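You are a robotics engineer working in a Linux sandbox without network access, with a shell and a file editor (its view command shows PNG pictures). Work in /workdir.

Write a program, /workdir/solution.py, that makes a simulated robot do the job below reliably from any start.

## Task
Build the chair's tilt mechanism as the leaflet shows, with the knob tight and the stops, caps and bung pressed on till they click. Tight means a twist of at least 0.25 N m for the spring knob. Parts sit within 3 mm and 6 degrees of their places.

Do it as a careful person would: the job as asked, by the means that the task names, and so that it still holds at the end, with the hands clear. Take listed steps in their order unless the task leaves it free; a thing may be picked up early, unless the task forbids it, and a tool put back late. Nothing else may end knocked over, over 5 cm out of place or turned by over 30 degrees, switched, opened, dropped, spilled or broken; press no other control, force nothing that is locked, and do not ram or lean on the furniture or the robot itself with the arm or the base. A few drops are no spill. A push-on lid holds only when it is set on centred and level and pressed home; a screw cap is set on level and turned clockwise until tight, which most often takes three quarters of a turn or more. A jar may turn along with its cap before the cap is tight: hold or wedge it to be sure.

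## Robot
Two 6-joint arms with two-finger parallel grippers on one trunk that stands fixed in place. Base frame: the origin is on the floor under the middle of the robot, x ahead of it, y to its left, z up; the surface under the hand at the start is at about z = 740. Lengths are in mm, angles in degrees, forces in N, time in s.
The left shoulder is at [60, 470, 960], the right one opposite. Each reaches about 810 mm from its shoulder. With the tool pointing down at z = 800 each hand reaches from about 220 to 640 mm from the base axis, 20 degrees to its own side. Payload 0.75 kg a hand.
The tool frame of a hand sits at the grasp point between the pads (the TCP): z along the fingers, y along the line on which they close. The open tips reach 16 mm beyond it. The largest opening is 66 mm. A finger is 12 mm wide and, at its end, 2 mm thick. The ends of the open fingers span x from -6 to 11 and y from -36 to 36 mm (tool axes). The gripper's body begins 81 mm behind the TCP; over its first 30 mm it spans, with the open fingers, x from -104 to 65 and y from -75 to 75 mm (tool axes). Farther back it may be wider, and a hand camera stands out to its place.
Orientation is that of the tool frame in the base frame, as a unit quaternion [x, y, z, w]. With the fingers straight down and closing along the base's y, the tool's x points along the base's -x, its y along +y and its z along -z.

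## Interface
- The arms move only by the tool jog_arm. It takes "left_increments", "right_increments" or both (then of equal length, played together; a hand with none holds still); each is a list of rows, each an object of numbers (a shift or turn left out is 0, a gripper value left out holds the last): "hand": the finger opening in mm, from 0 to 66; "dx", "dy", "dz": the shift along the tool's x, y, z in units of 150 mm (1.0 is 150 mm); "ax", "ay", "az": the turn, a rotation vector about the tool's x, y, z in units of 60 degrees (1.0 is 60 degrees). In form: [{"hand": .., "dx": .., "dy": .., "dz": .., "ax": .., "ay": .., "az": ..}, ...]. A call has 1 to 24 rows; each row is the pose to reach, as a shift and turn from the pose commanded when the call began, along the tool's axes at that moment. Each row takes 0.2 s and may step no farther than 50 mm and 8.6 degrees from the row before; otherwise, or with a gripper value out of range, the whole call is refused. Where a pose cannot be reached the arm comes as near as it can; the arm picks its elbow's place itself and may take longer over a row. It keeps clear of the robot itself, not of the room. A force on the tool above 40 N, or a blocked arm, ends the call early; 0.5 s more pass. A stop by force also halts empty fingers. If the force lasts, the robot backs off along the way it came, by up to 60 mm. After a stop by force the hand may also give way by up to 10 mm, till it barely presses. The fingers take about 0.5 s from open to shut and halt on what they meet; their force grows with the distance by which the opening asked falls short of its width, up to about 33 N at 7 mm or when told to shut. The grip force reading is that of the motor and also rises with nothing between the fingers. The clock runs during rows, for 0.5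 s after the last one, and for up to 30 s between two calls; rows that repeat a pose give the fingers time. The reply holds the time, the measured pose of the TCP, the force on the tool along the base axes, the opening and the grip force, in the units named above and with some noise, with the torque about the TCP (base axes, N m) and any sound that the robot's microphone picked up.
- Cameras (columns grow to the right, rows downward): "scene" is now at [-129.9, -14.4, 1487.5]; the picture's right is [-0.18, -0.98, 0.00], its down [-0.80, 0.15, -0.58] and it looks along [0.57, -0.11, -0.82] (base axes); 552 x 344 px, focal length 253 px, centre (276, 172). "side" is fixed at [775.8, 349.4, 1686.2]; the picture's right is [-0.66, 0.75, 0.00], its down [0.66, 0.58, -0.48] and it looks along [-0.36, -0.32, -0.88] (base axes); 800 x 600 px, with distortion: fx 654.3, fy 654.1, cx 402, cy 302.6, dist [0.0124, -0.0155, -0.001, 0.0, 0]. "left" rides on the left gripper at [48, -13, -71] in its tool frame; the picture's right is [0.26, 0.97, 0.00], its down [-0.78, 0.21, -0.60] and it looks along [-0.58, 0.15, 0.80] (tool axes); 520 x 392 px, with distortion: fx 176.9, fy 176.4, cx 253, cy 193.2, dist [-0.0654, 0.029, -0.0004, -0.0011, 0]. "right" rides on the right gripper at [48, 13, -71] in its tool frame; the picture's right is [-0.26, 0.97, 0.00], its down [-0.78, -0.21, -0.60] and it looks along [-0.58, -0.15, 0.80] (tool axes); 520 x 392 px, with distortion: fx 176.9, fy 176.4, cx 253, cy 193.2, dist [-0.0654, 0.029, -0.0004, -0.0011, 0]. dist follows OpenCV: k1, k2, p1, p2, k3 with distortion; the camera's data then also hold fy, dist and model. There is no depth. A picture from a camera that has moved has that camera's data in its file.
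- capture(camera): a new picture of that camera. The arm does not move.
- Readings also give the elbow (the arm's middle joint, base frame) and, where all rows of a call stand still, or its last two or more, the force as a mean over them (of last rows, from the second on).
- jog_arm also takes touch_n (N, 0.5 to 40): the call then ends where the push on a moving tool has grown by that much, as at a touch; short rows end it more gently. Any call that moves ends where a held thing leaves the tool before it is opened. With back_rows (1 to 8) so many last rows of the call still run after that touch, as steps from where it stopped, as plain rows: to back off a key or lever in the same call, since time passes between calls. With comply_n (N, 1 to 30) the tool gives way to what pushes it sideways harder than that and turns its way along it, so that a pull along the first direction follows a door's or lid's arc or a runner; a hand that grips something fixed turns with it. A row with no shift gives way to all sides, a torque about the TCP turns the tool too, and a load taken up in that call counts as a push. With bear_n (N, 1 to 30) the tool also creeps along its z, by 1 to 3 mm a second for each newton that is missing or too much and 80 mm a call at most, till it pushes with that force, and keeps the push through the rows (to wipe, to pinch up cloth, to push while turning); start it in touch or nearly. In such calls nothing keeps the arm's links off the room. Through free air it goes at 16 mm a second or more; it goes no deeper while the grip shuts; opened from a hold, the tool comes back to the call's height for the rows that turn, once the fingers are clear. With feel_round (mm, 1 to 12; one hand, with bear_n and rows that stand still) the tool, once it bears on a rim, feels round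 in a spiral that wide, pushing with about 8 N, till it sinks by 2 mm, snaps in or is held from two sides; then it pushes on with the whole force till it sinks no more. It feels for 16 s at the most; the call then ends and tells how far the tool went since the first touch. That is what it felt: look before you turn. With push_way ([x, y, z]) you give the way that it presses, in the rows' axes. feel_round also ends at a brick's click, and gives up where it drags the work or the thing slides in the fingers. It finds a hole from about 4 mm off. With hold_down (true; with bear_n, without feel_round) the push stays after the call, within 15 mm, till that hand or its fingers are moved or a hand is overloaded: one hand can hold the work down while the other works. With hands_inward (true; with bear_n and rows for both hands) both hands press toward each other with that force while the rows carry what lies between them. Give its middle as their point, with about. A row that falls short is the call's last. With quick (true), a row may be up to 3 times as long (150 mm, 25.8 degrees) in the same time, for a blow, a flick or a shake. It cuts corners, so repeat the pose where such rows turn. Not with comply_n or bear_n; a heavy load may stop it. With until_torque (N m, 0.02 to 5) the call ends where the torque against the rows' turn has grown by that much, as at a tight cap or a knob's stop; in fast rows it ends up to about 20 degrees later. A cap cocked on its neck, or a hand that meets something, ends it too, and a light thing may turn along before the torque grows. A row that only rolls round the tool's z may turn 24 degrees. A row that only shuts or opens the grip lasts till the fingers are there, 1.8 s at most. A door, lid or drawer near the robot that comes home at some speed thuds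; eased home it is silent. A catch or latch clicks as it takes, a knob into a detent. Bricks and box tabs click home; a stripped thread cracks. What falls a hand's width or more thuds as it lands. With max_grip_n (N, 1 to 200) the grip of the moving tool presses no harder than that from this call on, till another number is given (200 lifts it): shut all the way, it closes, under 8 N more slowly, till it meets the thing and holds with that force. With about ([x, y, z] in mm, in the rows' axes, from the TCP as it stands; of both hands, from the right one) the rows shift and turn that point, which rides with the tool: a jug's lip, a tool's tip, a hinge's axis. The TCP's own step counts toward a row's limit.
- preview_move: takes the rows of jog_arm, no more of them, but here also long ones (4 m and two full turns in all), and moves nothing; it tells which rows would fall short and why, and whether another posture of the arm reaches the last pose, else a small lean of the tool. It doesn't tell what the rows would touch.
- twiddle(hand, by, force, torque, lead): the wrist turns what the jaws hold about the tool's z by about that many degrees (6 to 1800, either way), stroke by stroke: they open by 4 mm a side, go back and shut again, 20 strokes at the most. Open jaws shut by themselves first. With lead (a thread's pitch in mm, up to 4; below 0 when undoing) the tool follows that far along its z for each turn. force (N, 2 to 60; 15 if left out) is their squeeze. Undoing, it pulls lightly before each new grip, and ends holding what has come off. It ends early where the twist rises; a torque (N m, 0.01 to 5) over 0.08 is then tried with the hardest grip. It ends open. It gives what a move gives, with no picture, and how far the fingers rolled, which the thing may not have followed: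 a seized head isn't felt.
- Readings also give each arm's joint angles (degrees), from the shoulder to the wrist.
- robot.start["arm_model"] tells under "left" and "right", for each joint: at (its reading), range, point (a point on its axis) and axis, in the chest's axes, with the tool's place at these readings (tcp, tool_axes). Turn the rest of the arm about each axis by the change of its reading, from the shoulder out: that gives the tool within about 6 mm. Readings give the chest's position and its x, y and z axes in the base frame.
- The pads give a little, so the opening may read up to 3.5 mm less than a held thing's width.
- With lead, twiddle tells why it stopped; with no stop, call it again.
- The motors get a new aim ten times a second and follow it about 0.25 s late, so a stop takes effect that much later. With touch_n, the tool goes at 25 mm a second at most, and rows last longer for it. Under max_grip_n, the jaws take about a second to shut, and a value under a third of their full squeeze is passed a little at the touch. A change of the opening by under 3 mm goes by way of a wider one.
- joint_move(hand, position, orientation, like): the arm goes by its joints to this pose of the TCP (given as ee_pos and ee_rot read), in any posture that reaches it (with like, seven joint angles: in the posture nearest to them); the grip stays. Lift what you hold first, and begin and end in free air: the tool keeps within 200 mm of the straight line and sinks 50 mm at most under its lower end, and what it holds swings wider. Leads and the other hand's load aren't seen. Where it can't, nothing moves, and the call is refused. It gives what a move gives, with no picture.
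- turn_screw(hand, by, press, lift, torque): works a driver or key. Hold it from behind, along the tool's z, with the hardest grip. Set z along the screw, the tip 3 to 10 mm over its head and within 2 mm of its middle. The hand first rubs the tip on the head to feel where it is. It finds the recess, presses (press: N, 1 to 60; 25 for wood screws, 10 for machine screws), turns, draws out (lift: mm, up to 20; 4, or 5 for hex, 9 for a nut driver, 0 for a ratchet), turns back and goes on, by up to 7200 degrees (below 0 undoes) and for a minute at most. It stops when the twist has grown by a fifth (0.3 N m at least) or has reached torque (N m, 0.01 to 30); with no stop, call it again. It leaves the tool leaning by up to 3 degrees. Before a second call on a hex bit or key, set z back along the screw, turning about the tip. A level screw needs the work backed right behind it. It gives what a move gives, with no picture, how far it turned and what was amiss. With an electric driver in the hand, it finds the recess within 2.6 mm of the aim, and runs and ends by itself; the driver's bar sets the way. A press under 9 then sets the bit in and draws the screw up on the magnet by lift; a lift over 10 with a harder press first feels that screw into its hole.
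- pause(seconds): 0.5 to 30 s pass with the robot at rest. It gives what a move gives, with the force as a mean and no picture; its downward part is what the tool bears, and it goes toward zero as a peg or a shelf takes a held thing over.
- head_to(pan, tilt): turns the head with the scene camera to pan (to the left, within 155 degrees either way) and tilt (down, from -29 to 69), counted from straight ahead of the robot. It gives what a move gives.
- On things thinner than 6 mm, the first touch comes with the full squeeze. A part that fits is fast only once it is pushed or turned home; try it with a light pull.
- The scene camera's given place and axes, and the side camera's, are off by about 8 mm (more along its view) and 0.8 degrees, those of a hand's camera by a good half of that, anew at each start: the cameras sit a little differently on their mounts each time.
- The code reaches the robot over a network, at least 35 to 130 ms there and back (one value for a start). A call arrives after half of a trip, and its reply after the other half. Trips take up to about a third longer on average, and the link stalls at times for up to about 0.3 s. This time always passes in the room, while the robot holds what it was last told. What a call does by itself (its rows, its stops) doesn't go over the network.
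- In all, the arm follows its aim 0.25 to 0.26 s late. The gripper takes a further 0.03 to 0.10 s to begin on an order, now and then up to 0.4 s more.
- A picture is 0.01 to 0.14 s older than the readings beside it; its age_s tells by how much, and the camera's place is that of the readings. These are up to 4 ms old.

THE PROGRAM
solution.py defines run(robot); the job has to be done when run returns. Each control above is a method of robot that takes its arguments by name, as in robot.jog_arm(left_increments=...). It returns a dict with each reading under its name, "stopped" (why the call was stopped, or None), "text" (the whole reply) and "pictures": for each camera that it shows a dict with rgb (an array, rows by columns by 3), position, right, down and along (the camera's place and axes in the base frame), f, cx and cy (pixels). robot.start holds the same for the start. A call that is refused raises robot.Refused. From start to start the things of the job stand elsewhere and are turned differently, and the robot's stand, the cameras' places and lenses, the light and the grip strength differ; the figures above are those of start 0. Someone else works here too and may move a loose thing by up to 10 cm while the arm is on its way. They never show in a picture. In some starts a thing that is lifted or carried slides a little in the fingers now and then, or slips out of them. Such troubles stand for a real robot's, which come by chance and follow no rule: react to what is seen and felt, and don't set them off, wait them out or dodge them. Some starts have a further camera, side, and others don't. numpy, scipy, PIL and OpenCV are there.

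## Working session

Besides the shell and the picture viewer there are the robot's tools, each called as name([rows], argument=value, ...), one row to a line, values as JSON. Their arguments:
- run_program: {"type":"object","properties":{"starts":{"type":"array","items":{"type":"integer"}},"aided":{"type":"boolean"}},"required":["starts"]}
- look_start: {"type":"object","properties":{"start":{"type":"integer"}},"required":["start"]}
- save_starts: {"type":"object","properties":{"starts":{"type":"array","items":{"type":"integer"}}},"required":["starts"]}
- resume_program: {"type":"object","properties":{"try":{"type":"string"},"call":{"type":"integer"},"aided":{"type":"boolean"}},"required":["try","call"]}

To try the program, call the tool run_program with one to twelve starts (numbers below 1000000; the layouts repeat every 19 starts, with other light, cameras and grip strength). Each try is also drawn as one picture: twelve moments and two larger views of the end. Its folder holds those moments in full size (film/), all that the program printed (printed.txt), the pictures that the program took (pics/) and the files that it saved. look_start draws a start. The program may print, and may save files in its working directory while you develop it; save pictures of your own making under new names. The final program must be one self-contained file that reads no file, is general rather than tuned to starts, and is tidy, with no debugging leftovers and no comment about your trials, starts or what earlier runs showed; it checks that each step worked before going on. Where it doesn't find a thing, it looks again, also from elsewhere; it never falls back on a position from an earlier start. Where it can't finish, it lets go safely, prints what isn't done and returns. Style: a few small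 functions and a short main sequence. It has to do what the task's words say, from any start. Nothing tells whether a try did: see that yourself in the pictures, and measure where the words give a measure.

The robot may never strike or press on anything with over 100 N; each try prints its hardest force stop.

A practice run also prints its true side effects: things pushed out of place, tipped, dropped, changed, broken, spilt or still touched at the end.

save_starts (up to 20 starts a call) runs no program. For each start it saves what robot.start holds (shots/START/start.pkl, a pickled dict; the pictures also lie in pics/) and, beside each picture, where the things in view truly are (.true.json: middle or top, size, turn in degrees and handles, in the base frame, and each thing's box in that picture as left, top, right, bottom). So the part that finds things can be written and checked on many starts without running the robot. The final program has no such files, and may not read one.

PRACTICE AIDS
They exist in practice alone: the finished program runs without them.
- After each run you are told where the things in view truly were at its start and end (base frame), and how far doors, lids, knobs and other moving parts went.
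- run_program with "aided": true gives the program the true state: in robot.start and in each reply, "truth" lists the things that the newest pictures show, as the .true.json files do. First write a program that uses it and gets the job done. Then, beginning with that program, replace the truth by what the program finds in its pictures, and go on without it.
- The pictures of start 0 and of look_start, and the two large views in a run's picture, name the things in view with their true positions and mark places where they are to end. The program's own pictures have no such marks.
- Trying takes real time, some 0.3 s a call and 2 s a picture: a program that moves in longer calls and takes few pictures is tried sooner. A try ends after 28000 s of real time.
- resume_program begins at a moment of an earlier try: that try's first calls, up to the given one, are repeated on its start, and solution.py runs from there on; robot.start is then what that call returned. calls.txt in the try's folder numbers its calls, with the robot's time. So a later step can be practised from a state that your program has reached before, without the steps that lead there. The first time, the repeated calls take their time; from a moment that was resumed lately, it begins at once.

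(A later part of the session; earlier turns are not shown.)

run_program(starts=[153,154,155,156,157,158,159,160,161,162,163,164])

```text
start 153: the program ran to its end; ended at 1443 s after 924 calls; force stops 0; side effects: none; picture: runs/049_start153/film.png
truly, at the start (base frame, mm): cheek plate middle [461.0, 63.0, 786.0], turned -142.0 degrees; socket rocker middle [617.0, 344.0, 785.0], turned -4.0 degrees; pivot bush middle [446.0, 333.0, 776.0], turned 86.0 degrees; pivot bush middle [430.0, -188.0, 776.0], turned 85.0 degrees; pivot pin middle [350.0, -251.0, 776.0], turned -24.0 degrees; paddle lever middle [373.0, 360.0, 776.0], turned -56.0 degrees; spring seat middle [505.0, -192.0, 766.0], turned -95.0 degrees; tension spring middle [618.0, -191.0, 774.0], turned 148.0 degrees; thrust washer middle [493.0, -333.0, 764.0], turned -95.0 degrees; tilt stop middle [620.0, 164.0, 746.0], turned 74.0 degrees; tilt stop middle [634.0, 540.0, 746.0], turned -11.0 degrees; tilt stop middle [513.0, 365.0, 758.0], turned 137.0 degrees; pin cap middle [452.0, 416.0, 776.0], turned 5.0 degrees; lever cap middle [423.0, -274.0, 776.0], turned 58.0 degrees; spring knob middle [599.0, -260.0, 768.0], turned 176.0 degrees; socket bung middle [415.0, -420.0, 752.0], turned 113.0 degrees
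truly, at the end (base frame, mm): cheek plate middle [402.0, -54.0, 786.0], turned -94.0 degrees; socket rocker middle [410.0, -54.0, 781.0], turned -93.0 degrees; pivot bush middle [395.0, -10.0, 770.0], turned 105.0 degrees; pivot bush middle [390.0, -96.0, 770.0], turned -4.0 degrees; pivot pin middle [393.0, -55.0, 769.0], turned 86.0 degrees; paddle lever middle [345.0, 5.0, 769.0], turned -91.0 degrees; spring seat middle [448.0, -57.0, 770.0], turned 100.0 degrees; tension spring middle [448.0, -57.0, 792.0], turned 100.0 degrees; thrust washer middle [448.0, -57.0, 816.0], turned 132.0 degrees; tilt stop middle [332.0, -30.0, 750.0], turned 9.0 degrees; tilt stop middle [491.0, -72.0, 750.0], turned -18.0 degrees; tilt stop middle [329.0, -68.0, 750.0], turned 162.0 degrees; pin cap middle [397.0, 10.0, 769.0], turned 0.0 degrees; lever cap middle [338.0, -90.0, 771.0], turned -128.0 degrees; spring knob middle [448.0, -57.0, 835.0], turned 65.0 degrees; socket bung middle [341.0, -51.0, 807.0], turned 169.0 degrees
Trouble: the stop is not where it was
The mechanism is built.

start 154: the program ran to its end; ended at 1574 s after 983 calls; force stops 0; side effects: none; picture: runs/049_start154/film.png
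truly, at the start (base frame, mm): cheek plate middle [433.0, -100.0, 786.0], turned -80.0 degrees; socket rocker middle [565.0, 220.0, 785.0], turned 0.0 degrees; pivot bush middle [395.0, 198.0, 776.0], turned 90.0 degrees; pivot bush middle [395.0, -363.0, 776.0], turned 90.0 degrees; pivot pin middle [320.0, -432.0, 776.0], turned -26.0 degrees; paddle lever middle [320.0, 220.0, 776.0], turned -52.0 degrees; spring seat middle [470.0, -360.0, 766.0], turned -90.0 degrees; tension spring middle [552.0, -525.0, 774.0], turned -176.0 degrees; thrust washer middle [470.0, -502.0, 764.0], turned -90.0 degrees; tilt stop middle [432.0, 386.0, 746.0], turned -178.0 degrees; tilt stop middle [589.0, -75.0, 746.0], turned -127.0 degrees; tilt stop middle [632.0, 178.0, 746.0], turned -106.0 degrees; pin cap middle [395.0, 281.0, 776.0], turned 8.0 degrees; lever cap middle [395.0, -449.0, 776.0], turned 64.0 degrees; spring knob middle [563.0, -409.0, 768.0], turned 111.0 degrees; socket bung middle [315.0, -310.0, 752.0], turned -77.0 degrees
truly, at the end (base frame, mm): cheek plate middle [369.0, -126.0, 786.0], turned -87.0 degrees; socket rocker middle [376.0, -126.0, 781.0], turned -85.0 degrees; pivot bush middle [357.0, -84.0, 770.0], turned 94.0 degrees; pivot bush middle [362.0, -170.0, 770.0], turned 4.0 degrees; pivot pin middle [360.0, -129.0, 769.0], turned 106.0 degrees; paddle lever middle [304.0, -75.0, 769.0], turned -84.0 degrees; spring seat middle [414.0, -123.0, 770.0], turned -56.0 degrees; tension spring middle [414.0, -123.0, 792.0], turned -54.0 degrees; thrust washer middle [415.0, -123.0, 816.0], turned -177.0 degrees; tilt stop middle [460.0, -133.0, 750.0], turned -11.0 degrees; tilt stop middle [296.0, -111.0, 750.0], turned -58.0 degrees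; tilt stop middle [298.0, -149.0, 750.0], turned -178.0 degrees; pin cap middle [355.0, -63.0, 769.0], turned 151.0 degrees; lever cap middle [310.0, -171.0, 771.0], turned -133.0 degrees; spring knob middle [415.0, -123.0, 835.0], turned -174.0 degrees; socket bung middle [308.0, -131.0, 807.0], turned -150.0 degrees
The mechanism is built.

start 155: the program ran to its end; ended at 1401 s after 951 calls; force stops 0; side effects: none; picture: runs/049_start155/film.png
truly, at the start (base frame, mm): cheek plate middle [442.0, 25.0, 786.0], turned -61.0 degrees; socket rocker middle [547.0, 388.0, 785.0], turned 3.0 degrees; pivot bush middle [378.0, 358.0, 776.0], turned 93.0 degrees; pivot bush middle [398.0, -211.0, 776.0], turned 91.0 degrees; pivot pin middle [324.0, -281.0, 776.0], turned -22.0 degrees; paddle lever middle [302.0, 376.0, 776.0], turned -49.0 degrees; spring seat middle [473.0, -207.0, 766.0], turned -89.0 degrees; tension spring middle [571.0, -412.0, 762.0], turned -60.0 degrees; thrust washer middle [474.0, -349.0, 764.0], turned -89.0 degrees; tilt stop middle [427.0, 348.0, 758.0], turned -82.0 degrees; tilt stop middle [518.0, 199.0, 746.0], turned -58.0 degrees; tilt stop middle [474.0, 179.0, 746.0], turned -2.0 degrees; pin cap middle [374.0, 441.0, 776.0], turned 11.0 degrees; lever cap middle [399.0, -297.0, 776.0], turned 63.0 degrees; spring knob middle [438.0, -147.0, 762.0], turned -86.0 degrees; socket bung middle [582.0, -196.0, 764.0], turned 45.0 degrees
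truly, at the end (base frame, mm): cheek plate middle [358.0, -64.0, 786.0], turned -88.0 degrees; socket rocker middle [366.0, -64.0, 781.0], turned -86.0 degrees; pivot bush middle [347.0, -22.0, 770.0], turned 98.0 degrees; pivot bush middle [351.0, -108.0, 770.0], turned 3.0 degrees; pivot pin middle [349.0, -67.0, 769.0], turned 75.0 degrees; paddle lever middle [294.0, -12.0, 769.0], turned -84.0 degrees; spring seat middle [404.0, -63.0, 770.0], turned 32.0 degrees; tension spring middle [404.0, -63.0, 792.0], turned -73.0 degrees; thrust washer middle [404.0, -63.0, 816.0], turned 167.0 degrees; tilt stop middle [449.0, -73.0, 750.0], turned -28.0 degrees; tilt stop middle [287.0, -86.0, 750.0], turned -161.0 degrees; tilt stop middle [286.0, -48.0, 750.0], turned 2.0 degrees; pin cap middle [345.0, -1.0, 769.0], turned 175.0 degrees; lever cap middle [299.0, -108.0, 771.0], turned -85.0 degrees; spring knob middle [404.0, -62.0, 835.0], turned -19.0 degrees; socket bung middle [297.0, -69.0, 807.0], turned 82.0 degrees
The mechanism is built.

start 156: the program ran to its end; ended at 287 s after 141 calls; force stops 1, the hardest at 40 N; side effects: none; picture: runs/049_start156/film.png
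truly, at the start (base frame, mm): cheek plate middle [362.0, -168.0, 786.0], turned 84.0 degrees; socket rocker middle [517.0, 269.0, 785.0], turned -3.0 degrees; pivot bush middle [346.0, 258.0, 776.0], turned 86.0 degrees; pivot bush middle [345.0, -313.0, 776.0], turned 90.0 degrees; pivot pin middle [270.0, -383.0, 776.0], turned -26.0 degrees; paddle lever middle [272.0, 284.0, 776.0], turned -55.0 degrees; spring seat middle [420.0, -310.0, 766.0], turned -90.0 degrees; tension spring middle [538.0, -204.0, 762.0], turned -95.0 degrees; thrust washer middle [420.0, -452.0, 764.0], turned -90.0 degrees; tilt stop middle [436.0, 120.0, 746.0], turned -118.0 degrees; tilt stop middle [479.0, 425.0, 749.0], turned 105.0 degrees; tilt stop middle [466.0, 28.0, 746.0], turned -127.0 degrees; pin cap middle [351.0, 341.0, 776.0], turned 5.0 degrees; lever cap middle [345.0, -399.0, 776.0], turned 64.0 degrees; spring knob middle [523.0, -465.0, 768.0], turned -132.0 degrees; socket bung middle [531.0, -285.0, 764.0], turned 122.0 degrees
truly, at the end (base frame, mm): cheek plate middle [374.0, -100.0, 786.0], turned -148.0 degrees; socket rocker middle [517.0, 269.0, 785.0], turned -3.0 degrees; pivot bush middle [346.0, 258.0, 776.0], turned 86.0 degrees; pivot bush middle [345.0, -313.0, 776.0], turned 90.0 degrees; pivot pin middle [270.0, -383.0, 776.0], turned -26.0 degrees; paddle lever middle [272.0, 284.0, 776.0], turned -55.0 degrees; spring seat middle [420.0, -310.0, 766.0], turned -90.0 degrees; tension spring middle [538.0, -204.0, 762.0], turned -95.0 degrees; thrust washer middle [420.0, -452.0, 764.0], turned -90.0 degrees; tilt stop middle [436.0, 120.0, 746.0], turned -118.0 degrees; tilt stop middle [479.0, 425.0, 749.0], turned 105.0 degrees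; tilt stop middle [365.0, 127.0, 746.0], turned 38.0 degrees; pin cap middle [351.0, 341.0, 776.0], turned 5.0 degrees; lever cap middle [345.0, -399.0, 776.0], turned 64.0 degrees; spring knob middle [523.0, -465.0, 768.0], turned -132.0 degrees; socket bung middle [531.0, -285.0, 764.0], turned 122.0 degrees
Trouble: the plate is not to be seen
Trouble: the right arm was stopped: stopped in row 2 (right hand): the force on the tool passed its limit at 40 N (the readings are from after the stop); the commanded pose is now the measured one
Trouble: the right arm was stopped: stopped in row 6 (right hand): the arm was blocked; the commanded pose is now the measured one
Trouble: the right arm was stopped: stopped in row 6 (right hand): the held thing left the tool; the commanded pose is now the measured one
Not done: the right arm was stopped: stopped in row 6 (right hand): the held thing left the tool; the commanded pose is now the measured one; the stop is not fitted; the stop is not fitted; the stop is not fitted; the rocker is not fitted; the bush is not fitted; the bush is not fitted; the pin is not fitted; the pin cap is not fitted; the lever is not fitted; the lever cap is not fitted; the seat is not fitted; the spring is not fitted; the washer is not fitted; the knob is not fitted; the bung is not fitted

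start 157: the program ran to its end; ended at 1258 s after 833 calls; force stops 0; side effects: none; picture: runs/049_start157/film.png
truly, at the start (base frame, mm): cheek plate middle [415.0, -112.0, 786.0], turned -86.0 degrees; socket rocker middle [536.0, 319.0, 785.0], turned 3.0 degrees; pivot bush middle [367.0, 287.0, 776.0], turned 93.0 degrees; pivot bush middle [395.0, -263.0, 776.0], turned 90.0 degrees; pivot pin middle [320.0, -332.0, 776.0], turned -25.0 degrees; paddle lever middle [291.0, 305.0, 776.0], turned -49.0 degrees; spring seat middle [470.0, -260.0, 766.0], turned -90.0 degrees; tension spring middle [591.0, -208.0, 762.0], turned -7.0 degrees; thrust washer middle [470.0, -402.0, 764.0], turned -90.0 degrees; tilt stop middle [409.0, 510.0, 746.0], turned -140.0 degrees; tilt stop middle [399.0, 234.0, 758.0], turned -132.0 degrees; tilt stop middle [521.0, 101.0, 746.0], turned 112.0 degrees; pin cap middle [362.0, 370.0, 776.0], turned 12.0 degrees; lever cap middle [395.0, -349.0, 776.0], turned 63.0 degrees; spring knob middle [633.0, -354.0, 756.0], turned -12.0 degrees; socket bung middle [423.0, -490.0, 752.0], turned -147.0 degrees
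truly, at the end (base frame, mm): cheek plate middle [353.0, -61.0, 786.0], turned -86.0 degrees; socket rocker middle [360.0, -61.0, 781.0], turned -85.0 degrees; pivot bush middle [340.0, -19.0, 770.0], turned 69.0 degrees; pivot bush middle [346.0, -105.0, 770.0], turned 5.0 degrees; pivot pin middle [343.0, -64.0, 769.0], turned 77.0 degrees; paddle lever middle [287.0, -11.0, 769.0], turned -82.0 degrees; spring seat middle [398.0, -58.0, 770.0], turned -56.0 degrees; tension spring middle [398.0, -58.0, 792.0], turned -92.0 degrees; thrust washer middle [399.0, -58.0, 816.0], turned 50.0 degrees; tilt stop middle [443.0, -66.0, 750.0], turned -27.0 degrees; tilt stop middle [282.0, -85.0, 750.0], turned 38.0 degrees; tilt stop middle [280.0, -48.0, 750.0], turned 82.0 degrees; pin cap middle [338.0, 1.0, 769.0], turned 22.0 degrees; lever cap middle [295.0, -107.0, 771.0], turned -118.0 degrees; spring knob middle [399.0, -58.0, 835.0], turned 127.0 degrees; socket bung middle [292.0, -67.0, 807.0], turned -53.0 degrees
The mechanism is built.

start 158: the program ran to its end; ended at 1425 s after 897 calls; force stops 0; side effects: none; picture: runs/049_start158/film.png
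truly, at the start (base frame, mm): cheek plate middle [389.0, -43.0, 786.0], turned -179.0 degrees; socket rocker middle [565.0, 383.0, 785.0], turned 11.0 degrees; pivot bush middle [403.0, 329.0, 776.0], turned 101.0 degrees; pivot bush middle [395.0, -263.0, 776.0], turned 90.0 degrees; pivot pin middle [320.0, -333.0, 776.0], turned -25.0 degrees; paddle lever middle [325.0, 336.0, 776.0], turned -41.0 degrees; spring seat middle [470.0, -260.0, 766.0], turned -90.0 degrees; tension spring middle [618.0, -351.0, 762.0], turned 25.0 degrees; thrust washer middle [470.0, -402.0, 764.0], turned -90.0 degrees; tilt stop middle [503.0, 115.0, 746.0], turned 114.0 degrees; tilt stop middle [568.0, 118.0, 746.0], turned -68.0 degrees; tilt stop middle [591.0, 31.0, 746.0], turned -103.0 degrees; pin cap middle [387.0, 410.0, 776.0], turned 19.0 degrees; lever cap middle [395.0, -349.0, 776.0], turned 63.0 degrees; spring knob middle [413.0, -465.0, 756.0], turned 23.0 degrees; socket bung middle [568.0, -454.0, 752.0], turned 65.0 degrees
truly, at the end (base frame, mm): cheek plate middle [367.0, -68.0, 786.0], turned -94.0 degrees; socket rocker middle [374.0, -69.0, 781.0], turned -92.0 degrees; pivot bush middle [360.0, -25.0, 770.0], turned 88.0 degrees; pivot bush middle [355.0, -111.0, 770.0], turned -3.0 degrees; pivot pin middle [357.0, -70.0, 769.0], turned 45.0 degrees; paddle lever middle [309.0, -10.0, 769.0], turned -90.0 degrees; spring seat middle [412.0, -71.0, 770.0], turned 87.0 degrees; tension spring middle [412.0, -71.0, 792.0], turned 156.0 degrees; thrust washer middle [412.0, -71.0, 816.0], turned 161.0 degrees; tilt stop middle [297.0, -45.0, 750.0], turned 80.0 degrees; tilt stop middle [456.0, -86.0, 750.0], turned -10.0 degrees; tilt stop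 middle [294.0, -83.0, 750.0], turned -151.0 degrees; pin cap middle [361.0, -5.0, 769.0], turned 175.0 degrees; lever cap middle [303.0, -105.0, 771.0], turned -155.0 degrees; spring knob middle [413.0, -71.0, 835.0], turned 55.0 degrees; socket bung middle [305.0, -66.0, 807.0], turned 179.0 degrees
The mechanism is built.

start 159: the program ran to its end; ended at 1431 s after 934 calls; force stops 0; side effects: none; picture: runs/049_start159/film.png
truly, at the start (base frame, mm): cheek plate middle [420.0, -124.0, 786.0], turned -97.0 degrees; socket rocker middle [595.0, 330.0, 785.0], turned -14.0 degrees; pivot bush middle [425.0, 350.0, 776.0], turned 76.0 degrees; pivot bush middle [395.0, -263.0, 776.0], turned 90.0 degrees; pivot pin middle [320.0, -333.0, 776.0], turned -25.0 degrees; paddle lever middle [357.0, 390.0, 776.0], turned -66.0 degrees; spring seat middle [470.0, -260.0, 766.0], turned -90.0 degrees; tension spring middle [574.0, -145.0, 762.0], turned -77.0 degrees; thrust washer middle [470.0, -402.0, 764.0], turned -90.0 degrees; tilt stop middle [457.0, 126.0, 746.0], turned -165.0 degrees; tilt stop middle [554.0, 160.0, 746.0], turned -78.0 degrees; tilt stop middle [271.0, 191.0, 746.0], turned -156.0 degrees; pin cap middle [445.0, 431.0, 776.0], turned -6.0 degrees; lever cap middle [395.0, -349.0, 776.0], turned 63.0 degrees; spring knob middle [486.0, -464.0, 756.0], turned -162.0 degrees; socket bung middle [412.0, -449.0, 752.0], turned 49.0 degrees
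truly, at the end (base frame, mm): cheek plate middle [350.0, -60.0, 786.0], turned -91.0 degrees; socket rocker middle [357.0, -60.0, 781.0], turned -90.0 degrees; pivot bush middle [341.0, -17.0, 770.0], turned 80.0 degrees; pivot bush middle [340.0, -103.0, 770.0], turned 81.0 degrees; pivot pin middle [340.0, -62.0, 769.0], turned 32.0 degrees; paddle lever middle [289.0, -4.0, 769.0], turned -86.0 degrees; spring seat middle [396.0, -60.0, 770.0], turned 105.0 degrees; tension spring middle [397.0, -59.0, 792.0], turned 13.0 degrees; thrust washer middle [396.0, -60.0, 816.0], turned 29.0 degrees; tilt stop middle [278.0, -78.0, 750.0], turned -149.0 degrees; tilt stop middle [440.0, -73.0, 750.0], turned 161.0 degrees; tilt stop middle [278.0, -40.0, 750.0], turned 127.0 degrees; pin cap middle [340.0, 4.0, 769.0], turned 178.0 degrees; lever cap middle [288.0, -100.0, 771.0], turned -177.0 degrees; spring knob middle [396.0, -60.0, 835.0], turned -110.0 degrees; socket bung middle [288.0, -60.0, 807.0], turned -144.0 degrees
The mechanism is built.

start 160: the program ran to its end; ended at 1556 s after 967 calls; force stops 0; side effects: none; picture: runs/049_start160/film.png
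truly, at the start (base frame, mm): cheek plate middle [425.0, 63.0, 786.0], turned -178.0 degrees; socket rocker middle [589.0, 337.0, 785.0], turned -1.0 degrees; pivot bush middle [419.0, 317.0, 776.0], turned 89.0 degrees; pivot bush middle [441.0, -257.0, 776.0], turned 87.0 degrees; pivot pin middle [363.0, -323.0, 776.0], turned -27.0 degrees; paddle lever middle [344.0, 340.0, 776.0], turned -53.0 degrees; spring seat middle [516.0, -258.0, 766.0], turned -93.0 degrees; tension spring middle [356.0, -175.0, 762.0], turned -73.0 degrees; thrust washer middle [509.0, -400.0, 764.0], turned -93.0 degrees; tilt stop middle [678.0, 364.0, 746.0], turned 54.0 degrees; tilt stop middle [673.0, 243.0, 746.0], turned 64.0 degrees; tilt stop middle [390.0, 363.0, 758.0], turned 11.0 degrees; pin cap middle [420.0, 400.0, 776.0], turned 8.0 degrees; lever cap middle [437.0, -343.0, 776.0], turned 60.0 degrees; spring knob middle [439.0, -130.0, 756.0], turned 49.0 degrees; socket bung middle [620.0, -232.0, 764.0], turned 129.0 degrees
truly, at the end (base frame, mm): cheek plate middle [410.0, -113.0, 786.0], turned -95.0 degrees; socket rocker middle [417.0, -114.0, 781.0], turned -94.0 degrees; pivot bush middle [403.0, -69.0, 770.0], turned 88.0 degrees; pivot bush middle [396.0, -155.0, 770.0], turned -4.0 degrees; pivot pin middle [400.0, -114.0, 769.0], turned 81.0 degrees; paddle lever middle [352.0, -53.0, 769.0], turned -92.0 degrees; spring seat middle [455.0, -116.0, 770.0], turned -170.0 degrees; tension spring middle [456.0, -116.0, 792.0], turned -93.0 degrees; thrust washer middle [455.0, -117.0, 816.0], turned -6.0 degrees; tilt stop middle [498.0, -133.0, 750.0], turned 16.0 degrees; tilt stop middle [336.0, -125.0, 750.0], turned -19.0 degrees; tilt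 stop middle [340.0, -87.0, 750.0], turned 156.0 degrees; pin cap middle [405.0, -49.0, 769.0], turned 24.0 degrees; lever cap middle [345.0, -148.0, 771.0], turned -83.0 degrees; spring knob middle [455.0, -117.0, 835.0], turned -12.0 degrees; socket bung middle [348.0, -109.0, 807.0], turned -86.0 degrees
The mechanism is built.

start 161: the program ran to its end; ended at 1709 s after 1095 calls; force stops 0; side effects: none; picture: runs/049_start161/film.png
truly, at the start (base frame, mm): cheek plate middle [532.0, -7.0, 786.0], turned 67.0 degrees; socket rocker middle [607.0, 258.0, 785.0], turned -5.0 degrees; pivot bush middle [435.0, 251.0, 776.0], turned 85.0 degrees; pivot bush middle [445.0, -313.0, 776.0], turned 90.0 degrees; pivot pin middle [370.0, -383.0, 776.0], turned -24.0 degrees; paddle lever middle [363.0, 280.0, 776.0], turned -57.0 degrees; spring seat middle [520.0, -310.0, 766.0], turned -90.0 degrees; tension spring middle [693.0, -394.0, 755.0], turned -88.0 degrees; thrust washer middle [520.0, -452.0, 764.0], turned -90.0 degrees; tilt stop middle [711.0, 256.0, 746.0], turned 78.0 degrees; tilt stop middle [462.0, 215.0, 758.0], turned -91.0 degrees; tilt stop middle [341.0, -113.0, 746.0], turned -57.0 degrees; pin cap middle [443.0, 334.0, 776.0], turned 3.0 degrees; lever cap middle [445.0, -399.0, 776.0], turned 63.0 degrees; spring knob middle [404.0, -224.0, 756.0], turned 51.0 degrees; socket bung middle [613.0, -285.0, 764.0], turned 100.0 degrees
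truly, at the end (base frame, mm): cheek plate middle [404.0, -108.0, 786.0], turned -94.0 degrees; socket rocker middle [412.0, -108.0, 781.0], turned -93.0 degrees; pivot bush middle [397.0, -64.0, 770.0], turned 108.0 degrees; pivot bush middle [391.0, -150.0, 770.0], turned 0.0 degrees; pivot pin middle [394.0, -109.0, 769.0], turned 112.0 degrees; paddle lever middle [346.0, -49.0, 769.0], turned -89.0 degrees; spring seat middle [449.0, -111.0, 770.0], turned -49.0 degrees; tension spring middle [449.0, -111.0, 792.0], turned 77.0 degrees; thrust washer middle [449.0, -110.0, 816.0], turned 12.0 degrees; tilt stop middle [493.0, -125.0, 750.0], turned 136.0 degrees; tilt stop middle [333.0, -84.0, 750.0], turned 72.0 degrees; tilt stop middle [331.0, -122.0, 750.0], turned -63.0 degrees; pin cap middle [398.0, -44.0, 769.0], turned 143.0 degrees; lever cap middle [340.0, -144.0, 771.0], turned -56.0 degrees; spring knob middle [450.0, -111.0, 835.0], turned -4.0 degrees; socket bung middle [343.0, -105.0, 807.0], turned -81.0 degrees
The mechanism is built.

start 162: the program ran to its end; ended at 1619 s after 981 calls; force stops 0; side effects: none; picture: runs/049_start162/film.png
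truly, at the start (base frame, mm): cheek plate middle [416.0, -83.0, 786.0], turned 106.0 degrees; socket rocker middle [534.0, 342.0, 785.0], turned 0.0 degrees; pivot bush middle [364.0, 321.0, 776.0], turned 90.0 degrees; pivot bush middle [395.0, -263.0, 776.0], turned 90.0 degrees; pivot pin middle [320.0, -332.0, 776.0], turned -21.0 degrees; paddle lever middle [289.0, 343.0, 776.0], turned -53.0 degrees; spring seat middle [470.0, -260.0, 766.0], turned -90.0 degrees; tension spring middle [342.0, -231.0, 774.0], turned -81.0 degrees; thrust washer middle [470.0, -402.0, 764.0], turned -90.0 degrees; tilt stop middle [340.0, 96.0, 746.0], turned 69.0 degrees; tilt stop middle [592.0, 180.0, 746.0], turned 141.0 degrees; tilt stop middle [298.0, 173.0, 746.0], turned -119.0 degrees; pin cap middle [364.0, 404.0, 776.0], turned 8.0 degrees; lever cap middle [395.0, -349.0, 776.0], turned 62.0 degrees; spring knob middle [371.0, -467.0, 756.0], turned -77.0 degrees; socket bung middle [583.0, -82.0, 752.0], turned 110.0 degrees
truly, at the end (base frame, mm): cheek plate middle [346.0, -65.0, 786.0], turned -93.0 degrees; socket rocker middle [354.0, -66.0, 781.0], turned -92.0 degrees; pivot bush middle [338.0, -22.0, 770.0], turned 94.0 degrees; pivot bush middle [334.0, -108.0, 770.0], turned -3.0 degrees; pivot pin middle [337.0, -67.0, 769.0], turned 88.0 degrees; paddle lever middle [288.0, -7.0, 769.0], turned -89.0 degrees; spring seat middle [392.0, -67.0, 770.0], turned 117.0 degrees; tension spring middle [392.0, -67.0, 792.0], turned -39.0 degrees; thrust washer middle [392.0, -68.0, 816.0], turned -153.0 degrees; tilt stop middle [275.0, -43.0, 750.0], turned 115.0 degrees; tilt stop middle [273.0, -81.0, 750.0], turned 81.0 degrees; tilt stop middle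 [435.0, -82.0, 750.0], turned 148.0 degrees; pin cap middle [340.0, -2.0, 769.0], turned 8.0 degrees; lever cap middle [283.0, -103.0, 771.0], turned -149.0 degrees; spring knob middle [392.0, -68.0, 835.0], turned -17.0 degrees; socket bung middle [285.0, -63.0, 807.0], turned 153.0 degrees
Trouble: the way to the stop is blocked
The mechanism is built.

start 163: the program ran to its end; ended at 1420 s after 908 calls; force stops 0; side effects: none; picture: runs/049_start163/film.png
truly, at the start (base frame, mm): cheek plate middle [508.0, -51.0, 786.0], turned -105.0 degrees; socket rocker middle [603.0, 284.0, 785.0], turned 1.0 degrees; pivot bush middle [434.0, 258.0, 776.0], turned 91.0 degrees; pivot bush middle [445.0, -313.0, 776.0], turned 90.0 degrees; pivot pin middle [370.0, -383.0, 776.0], turned -25.0 degrees; paddle lever middle [358.0, 279.0, 776.0], turned -51.0 degrees; spring seat middle [520.0, -310.0, 766.0], turned -90.0 degrees; tension spring middle [348.0, -161.0, 762.0], turned 133.0 degrees; thrust washer middle [520.0, -452.0, 764.0], turned -90.0 degrees; tilt stop middle [411.0, 119.0, 746.0], turned 93.0 degrees; tilt stop middle [465.0, 203.0, 758.0], turned -102.0 degrees; tilt stop middle [482.0, 129.0, 746.0], turned 29.0 degrees; pin cap middle [432.0, 341.0, 776.0], turned 9.0 degrees; lever cap middle [445.0, -399.0, 776.0], turned 63.0 degrees; spring knob middle [574.0, -238.0, 756.0], turned 67.0 degrees; socket bung middle [674.0, -365.0, 752.0], turned -88.0 degrees
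truly, at the end (base frame, mm): cheek plate middle [407.0, -108.0, 786.0], turned -92.0 degrees; socket rocker middle [414.0, -108.0, 781.0], turned -90.0 degrees; pivot bush middle [398.0, -65.0, 770.0], turned 99.0 degrees; pivot bush middle [396.0, -150.0, 770.0], turned -2.0 degrees; pivot pin middle [397.0, -110.0, 769.0], turned 100.0 degrees; paddle lever middle [347.0, -51.0, 769.0], turned -89.0 degrees; spring seat middle [453.0, -110.0, 770.0], turned 57.0 degrees; tension spring middle [453.0, -110.0, 792.0], turned 53.0 degrees; thrust washer middle [453.0, -109.0, 816.0], turned 88.0 degrees; tilt stop middle [336.0, -87.0, 750.0], turned -31.0 degrees; tilt stop middle [497.0, -123.0, 750.0], turned 150.0 degrees; tilt stop middle [334.0, -125.0, 750.0], turned -91.0 degrees; pin cap middle [398.0, -44.0, 769.0], turned 169.0 degrees; lever cap middle [344.0, -147.0, 771.0], turned -10.0 degrees; spring knob middle [453.0, -109.0, 835.0], turned -62.0 degrees; socket bung middle [345.0, -108.0, 807.0], turned -107.0 degrees
The mechanism is built.

start 164: the program ran to its end; ended at 1648 s after 1079 calls; force stops 0; side effects: none; picture: runs/049_start164/film.png
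truly, at the start (base frame, mm): cheek plate middle [379.0, -93.0, 786.0], turned -86.0 degrees; socket rocker middle [519.0, 291.0, 785.0], turned -1.0 degrees; pivot bush middle [348.0, 270.0, 776.0], turned 89.0 degrees; pivot bush middle [345.0, -313.0, 776.0], turned 90.0 degrees; pivot pin middle [270.0, -383.0, 776.0], turned -25.0 degrees; paddle lever middle [274.0, 293.0, 776.0], turned -53.0 degrees; spring seat middle [420.0, -310.0, 766.0], turned -90.0 degrees; tension spring middle [455.0, -518.0, 762.0], turned 151.0 degrees; thrust washer middle [420.0, -452.0, 764.0], turned -90.0 degrees; tilt stop middle [440.0, 113.0, 746.0], turned 147.0 degrees; tilt stop middle [306.0, 308.0, 758.0], turned 54.0 degrees; tilt stop middle [548.0, -110.0, 746.0], turned 100.0 degrees; pin cap middle [349.0, 353.0, 776.0], turned 8.0 degrees; lever cap middle [345.0, -399.0, 776.0], turned 63.0 degrees; spring knob middle [590.0, -366.0, 756.0], turned -141.0 degrees; socket bung middle [317.0, -235.0, 752.0], turned 57.0 degrees
truly, at the end (base frame, mm): cheek plate middle [378.0, -78.0, 786.0], turned -86.0 degrees; socket rocker middle [386.0, -77.0, 781.0], turned -85.0 degrees; pivot bush middle [366.0, -36.0, 770.0], turned 152.0 degrees; pivot bush middle [371.0, -121.0, 770.0], turned -86.0 degrees; pivot pin middle [369.0, -80.0, 769.0], turned -176.0 degrees; paddle lever middle [313.0, -27.0, 769.0], turned -82.0 degrees; spring seat middle [423.0, -74.0, 770.0], turned 65.0 degrees; tension spring middle [424.0, -74.0, 792.0], turned -145.0 degrees; thrust washer middle [424.0, -75.0, 816.0], turned 94.0 degrees; tilt stop middle [305.0, -63.0, 750.0], turned 150.0 degrees; tilt stop middle [469.0, -84.0, 750.0], turned -132.0 degrees; pin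 cap middle [364.0, -15.0, 769.0], turned 156.0 degrees; lever cap middle [319.0, -122.0, 771.0], turned -162.0 degrees; spring knob middle [424.0, -75.0, 835.0], turned -98.0 degrees; socket bung middle [317.0, -83.0, 807.0], turned 93.0 degrees; spring board middle [388.0, -380.0, 757.0], turned -90.0 degrees
Trouble: the bush does not go in
The mechanism is built.
```

View /workdir/runs/049_start156/film.png

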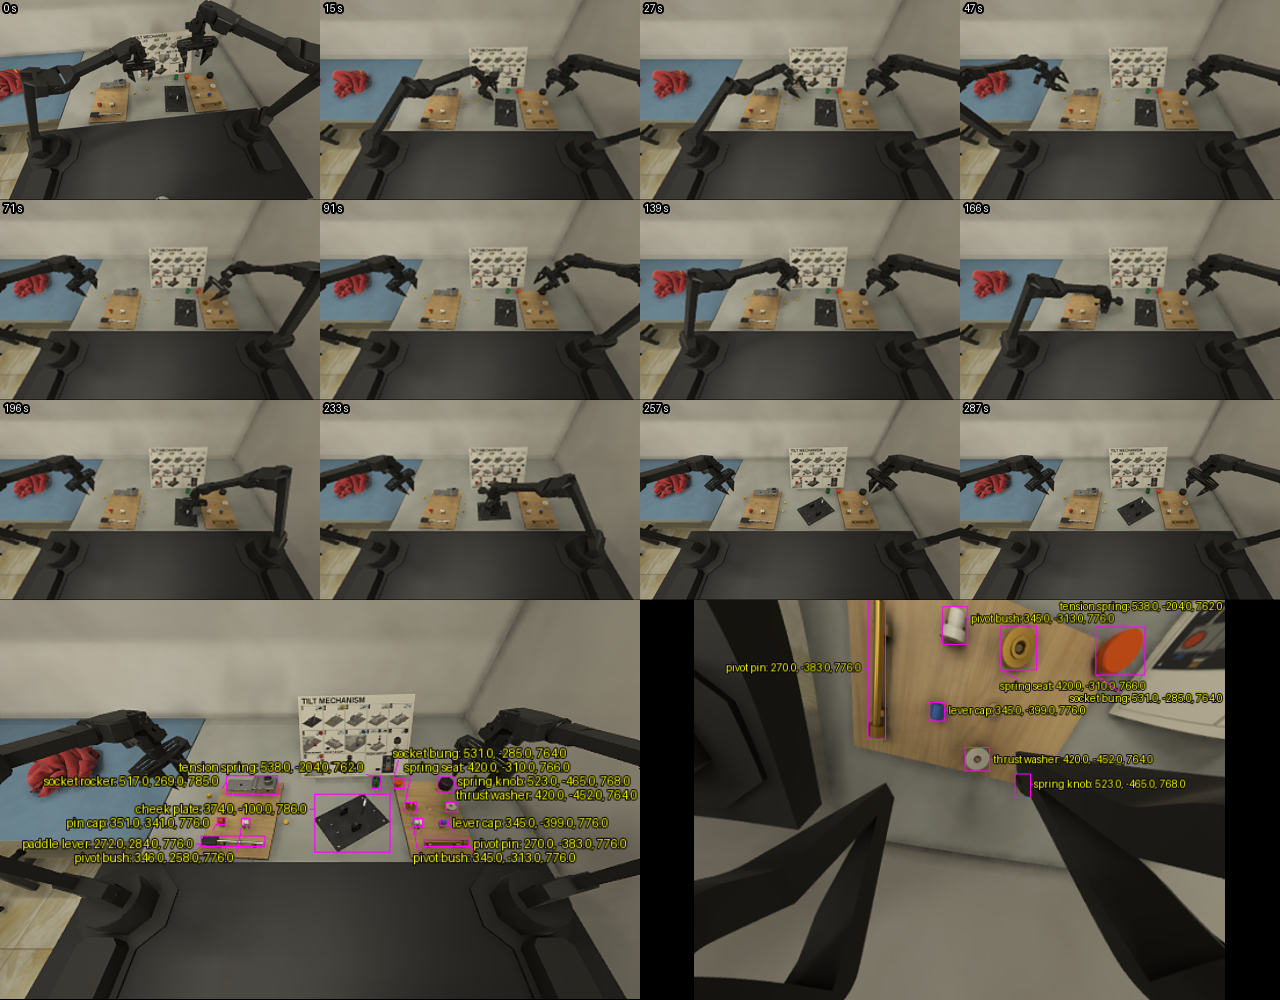

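View /workdir/runs/049_start164/film.png

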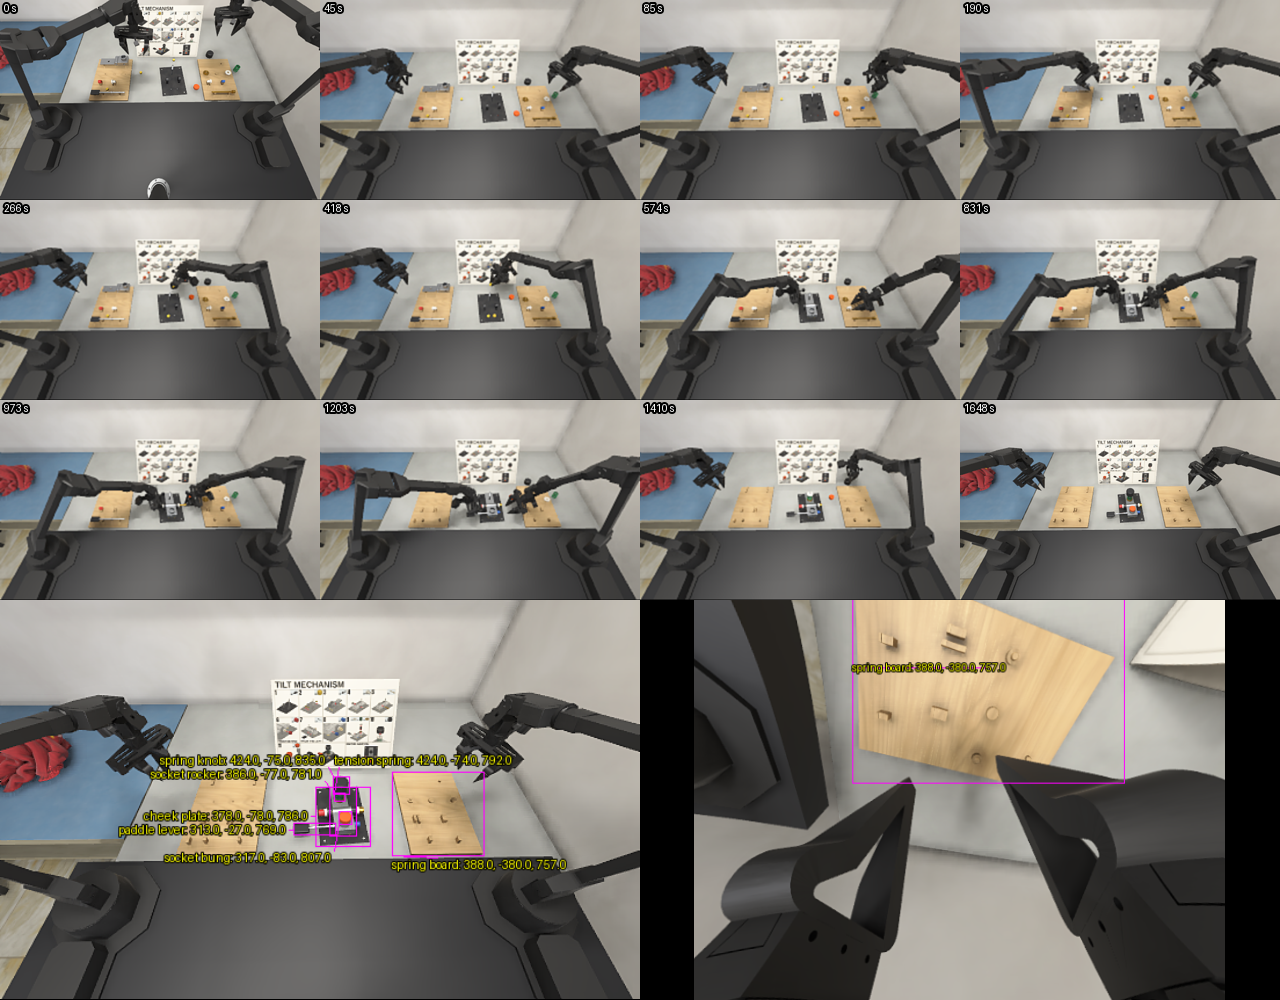

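```bash
cd /workdir; cp solution.py sol_049.py; cp -r src src_049; cat runs/049_start156/calls.txt | cut -c1-230; ls runs/049_start156 runs/049_start156/pics | head -100
```

```text
1 3.1 s jog_arm
2 6.7 s jog_arm
3 7.9 s head_to
4 8.1 s capture
5 13.0 s jog_arm
6 15.3 s jog_arm
7 15.4 s capture
8 18.9 s jog_arm
9 19.0 s capture
10 21.8 s jog_arm
11 22.0 s capture
12 23.8 s jog_arm
13 24.0 s capture
14 27.4 s jog_arm
15 27.6 s capture
16 29.6 s jog_arm
17 29.8 s capture
18 31.6 s jog_arm
19 31.7 s capture
20 35.0 s jog_arm
21 35.1 s capture
22 37.4 s jog_arm
23 37.5 s capture
24 41.6 s jog_arm
25 41.7 s capture
26 43.4 s jog_arm
27 43.5 s capture
28 46.6 s jog_arm
29 46.7 s capture
30 49.0 s jog_arm
31 49.1 s capture
32 51.3 s jog_arm
33 56.0 s jog_arm
34 58.0 s jog_arm
35 58.1 s capture
36 62.8 s jog_arm
37 64.7 s jog_arm
38 64.8 s capture
39 67.5 s jog_arm
40 67.6 s capture
41 70.9 s jog_arm
42 71.0 s capture
43 73.1 s jog_arm
44 73.2 s capture
45 75.5 s jog_arm
46 75.6 s capture
47 78.9 s jog_arm
48 79.0 s capture
49 81.3 s jog_arm
50 81.5 s capture
51 85.5 s jog_arm
52 85.7 s capture
53 87.3 s jog_arm
54 87.5 s capture
55 90.5 s jog_arm
56 90.6 s capture
57 92.9 s jog_arm
58 93.0 s capture
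59 95.3 s jog_arm
60 125.7 s jog_arm
61 128.0 s jog_arm
62 128.1 s capture
63 129.8 s jog_arm
64 129.9 s capture
65 139.2 s jog_arm
66 142.9 s jog_arm
67 143.0 s capture
68 144.3 s jog_arm
69 145.3 s jog_arm
70 145.5 s capture
71 146.6 s jog_arm
72 147.6 s jog_arm
73 148.9 s jog_arm
74 149.9 s jog_arm
75 151.0 s jog_arm
76 152.8 s jog_arm
77 157.5 s jog_arm
78 162.1 s jog_arm
79 163.6 s jog_arm
80 165.2 s jog_arm
81 166.4 s jog_arm
82 167.9 s jog_arm
83 170.0 s jog_arm
84 175.5 s jog_arm
85 180.1 s jog_arm
86 181.4 s jog_arm
87 186.0 s jog_arm
88 190.4 s jog_arm
89 190.6 s capture
90 191.9 s jog_arm
91 193.0 s jog_arm
92 194.0 s jog_arm
93 195.9 s jog_arm
94 197.0 s jog_arm
95 198.0 s jog_arm
96 201.1 s jog_arm
97 202.3 s jog_arm
98 203.5 s jog_arm
99 204.6 s jog_arm
100 207.4 s jog_arm
101 207.6 s capture
102 212.4 s jog_arm
103 217.0 s jog_arm
104 218.9 s jog_arm
105 219.0 s capture
106 220.3 s jog_arm
107 221.5 s jog_arm
108 222.5 s jog_arm
109 224.4 s jog_arm
110 225.6 s jog_arm
111 227.8 s jog_arm
112 230.3 s jog_arm
113 232.8 s jog_arm
114 235.2 s jog_arm
115 237.7 s jog_arm
116 239.1 s jog_arm
117 240.3 s jog_arm
118 243.6 s jog_arm
119 243.8 s capture
120 245.6 s jog_arm
121 247.4 s jog_arm
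122 249.2 s jog_arm
123 253.9 s jog_arm
124 255.7 s jog_arm
125 256.9 s head_to
126 257.0 s capture
127 262.0 s jog_arm
128 264.0 s jog_arm
129 264.2 s capture
130 268.9 s jog_arm
131 270.5 s jog_arm
132 270.6 s capture
133 273.3 s jog_arm
134 273.4 s capture
135 276.3 s jog_arm
136 276.4 s capture
137 278.6 s jog_arm
138 278.7 s capture
139 281.2 s jog_arm
140 281.3 s capture
141 286.5 s jog_arm
runs/049_start156:
calls.txt
film
film.png
pics
printed.txt
solution.py

runs/049_start156/pics:
000_left.json
000_left.png
000_right.json
000_right.png
000_scene.json
000_scene.png
000_side.json
000_side.png
005_scene.json
005_scene.png
009_left.json
009_left.png
011_left.json
011_left.png
014_left.json
014_left.png
016_left.json
016_left.png
019_left.json
019_left.png
021_left.json
021_left.png
023_left.json
023_left.png
026_left.json
026_left.png
028_left.json
028_left.png
031_left.json
031_left.png
033_left.json
033_left.png
035_left.json
035_left.png
038_left.json
038_left.png
043_right.json
043_right.png
047_right.json
047_right.png
049_right.json
049_right.png
052_right.json
052_right.png
054_right.json
054_right.png
056_right.json
056_right.png
059_right.json
059_right.png
061_right.json
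061_right.png
064_right.json
064_right.png
066_right.json
066_right.png
068_right.json
068_right.png
071_right.json
071_right.png
076_left.json
076_left.png
078_left.json
078_left.png
082_left.json
082_left.png
085_left.json
085_left.png
109_right.json
109_right.png
123_right.json
123_right.png
128_right.json
128_right.png
143_right.json
143_right.png
151_scene.json
151_scene.png
154_right.json
154_right.png
157_right.json
157_right.png
160_right.json
160_right.png
162_right.json
162_right.png
164_right.json
164_right.png
166_right.json
166_right.png
```

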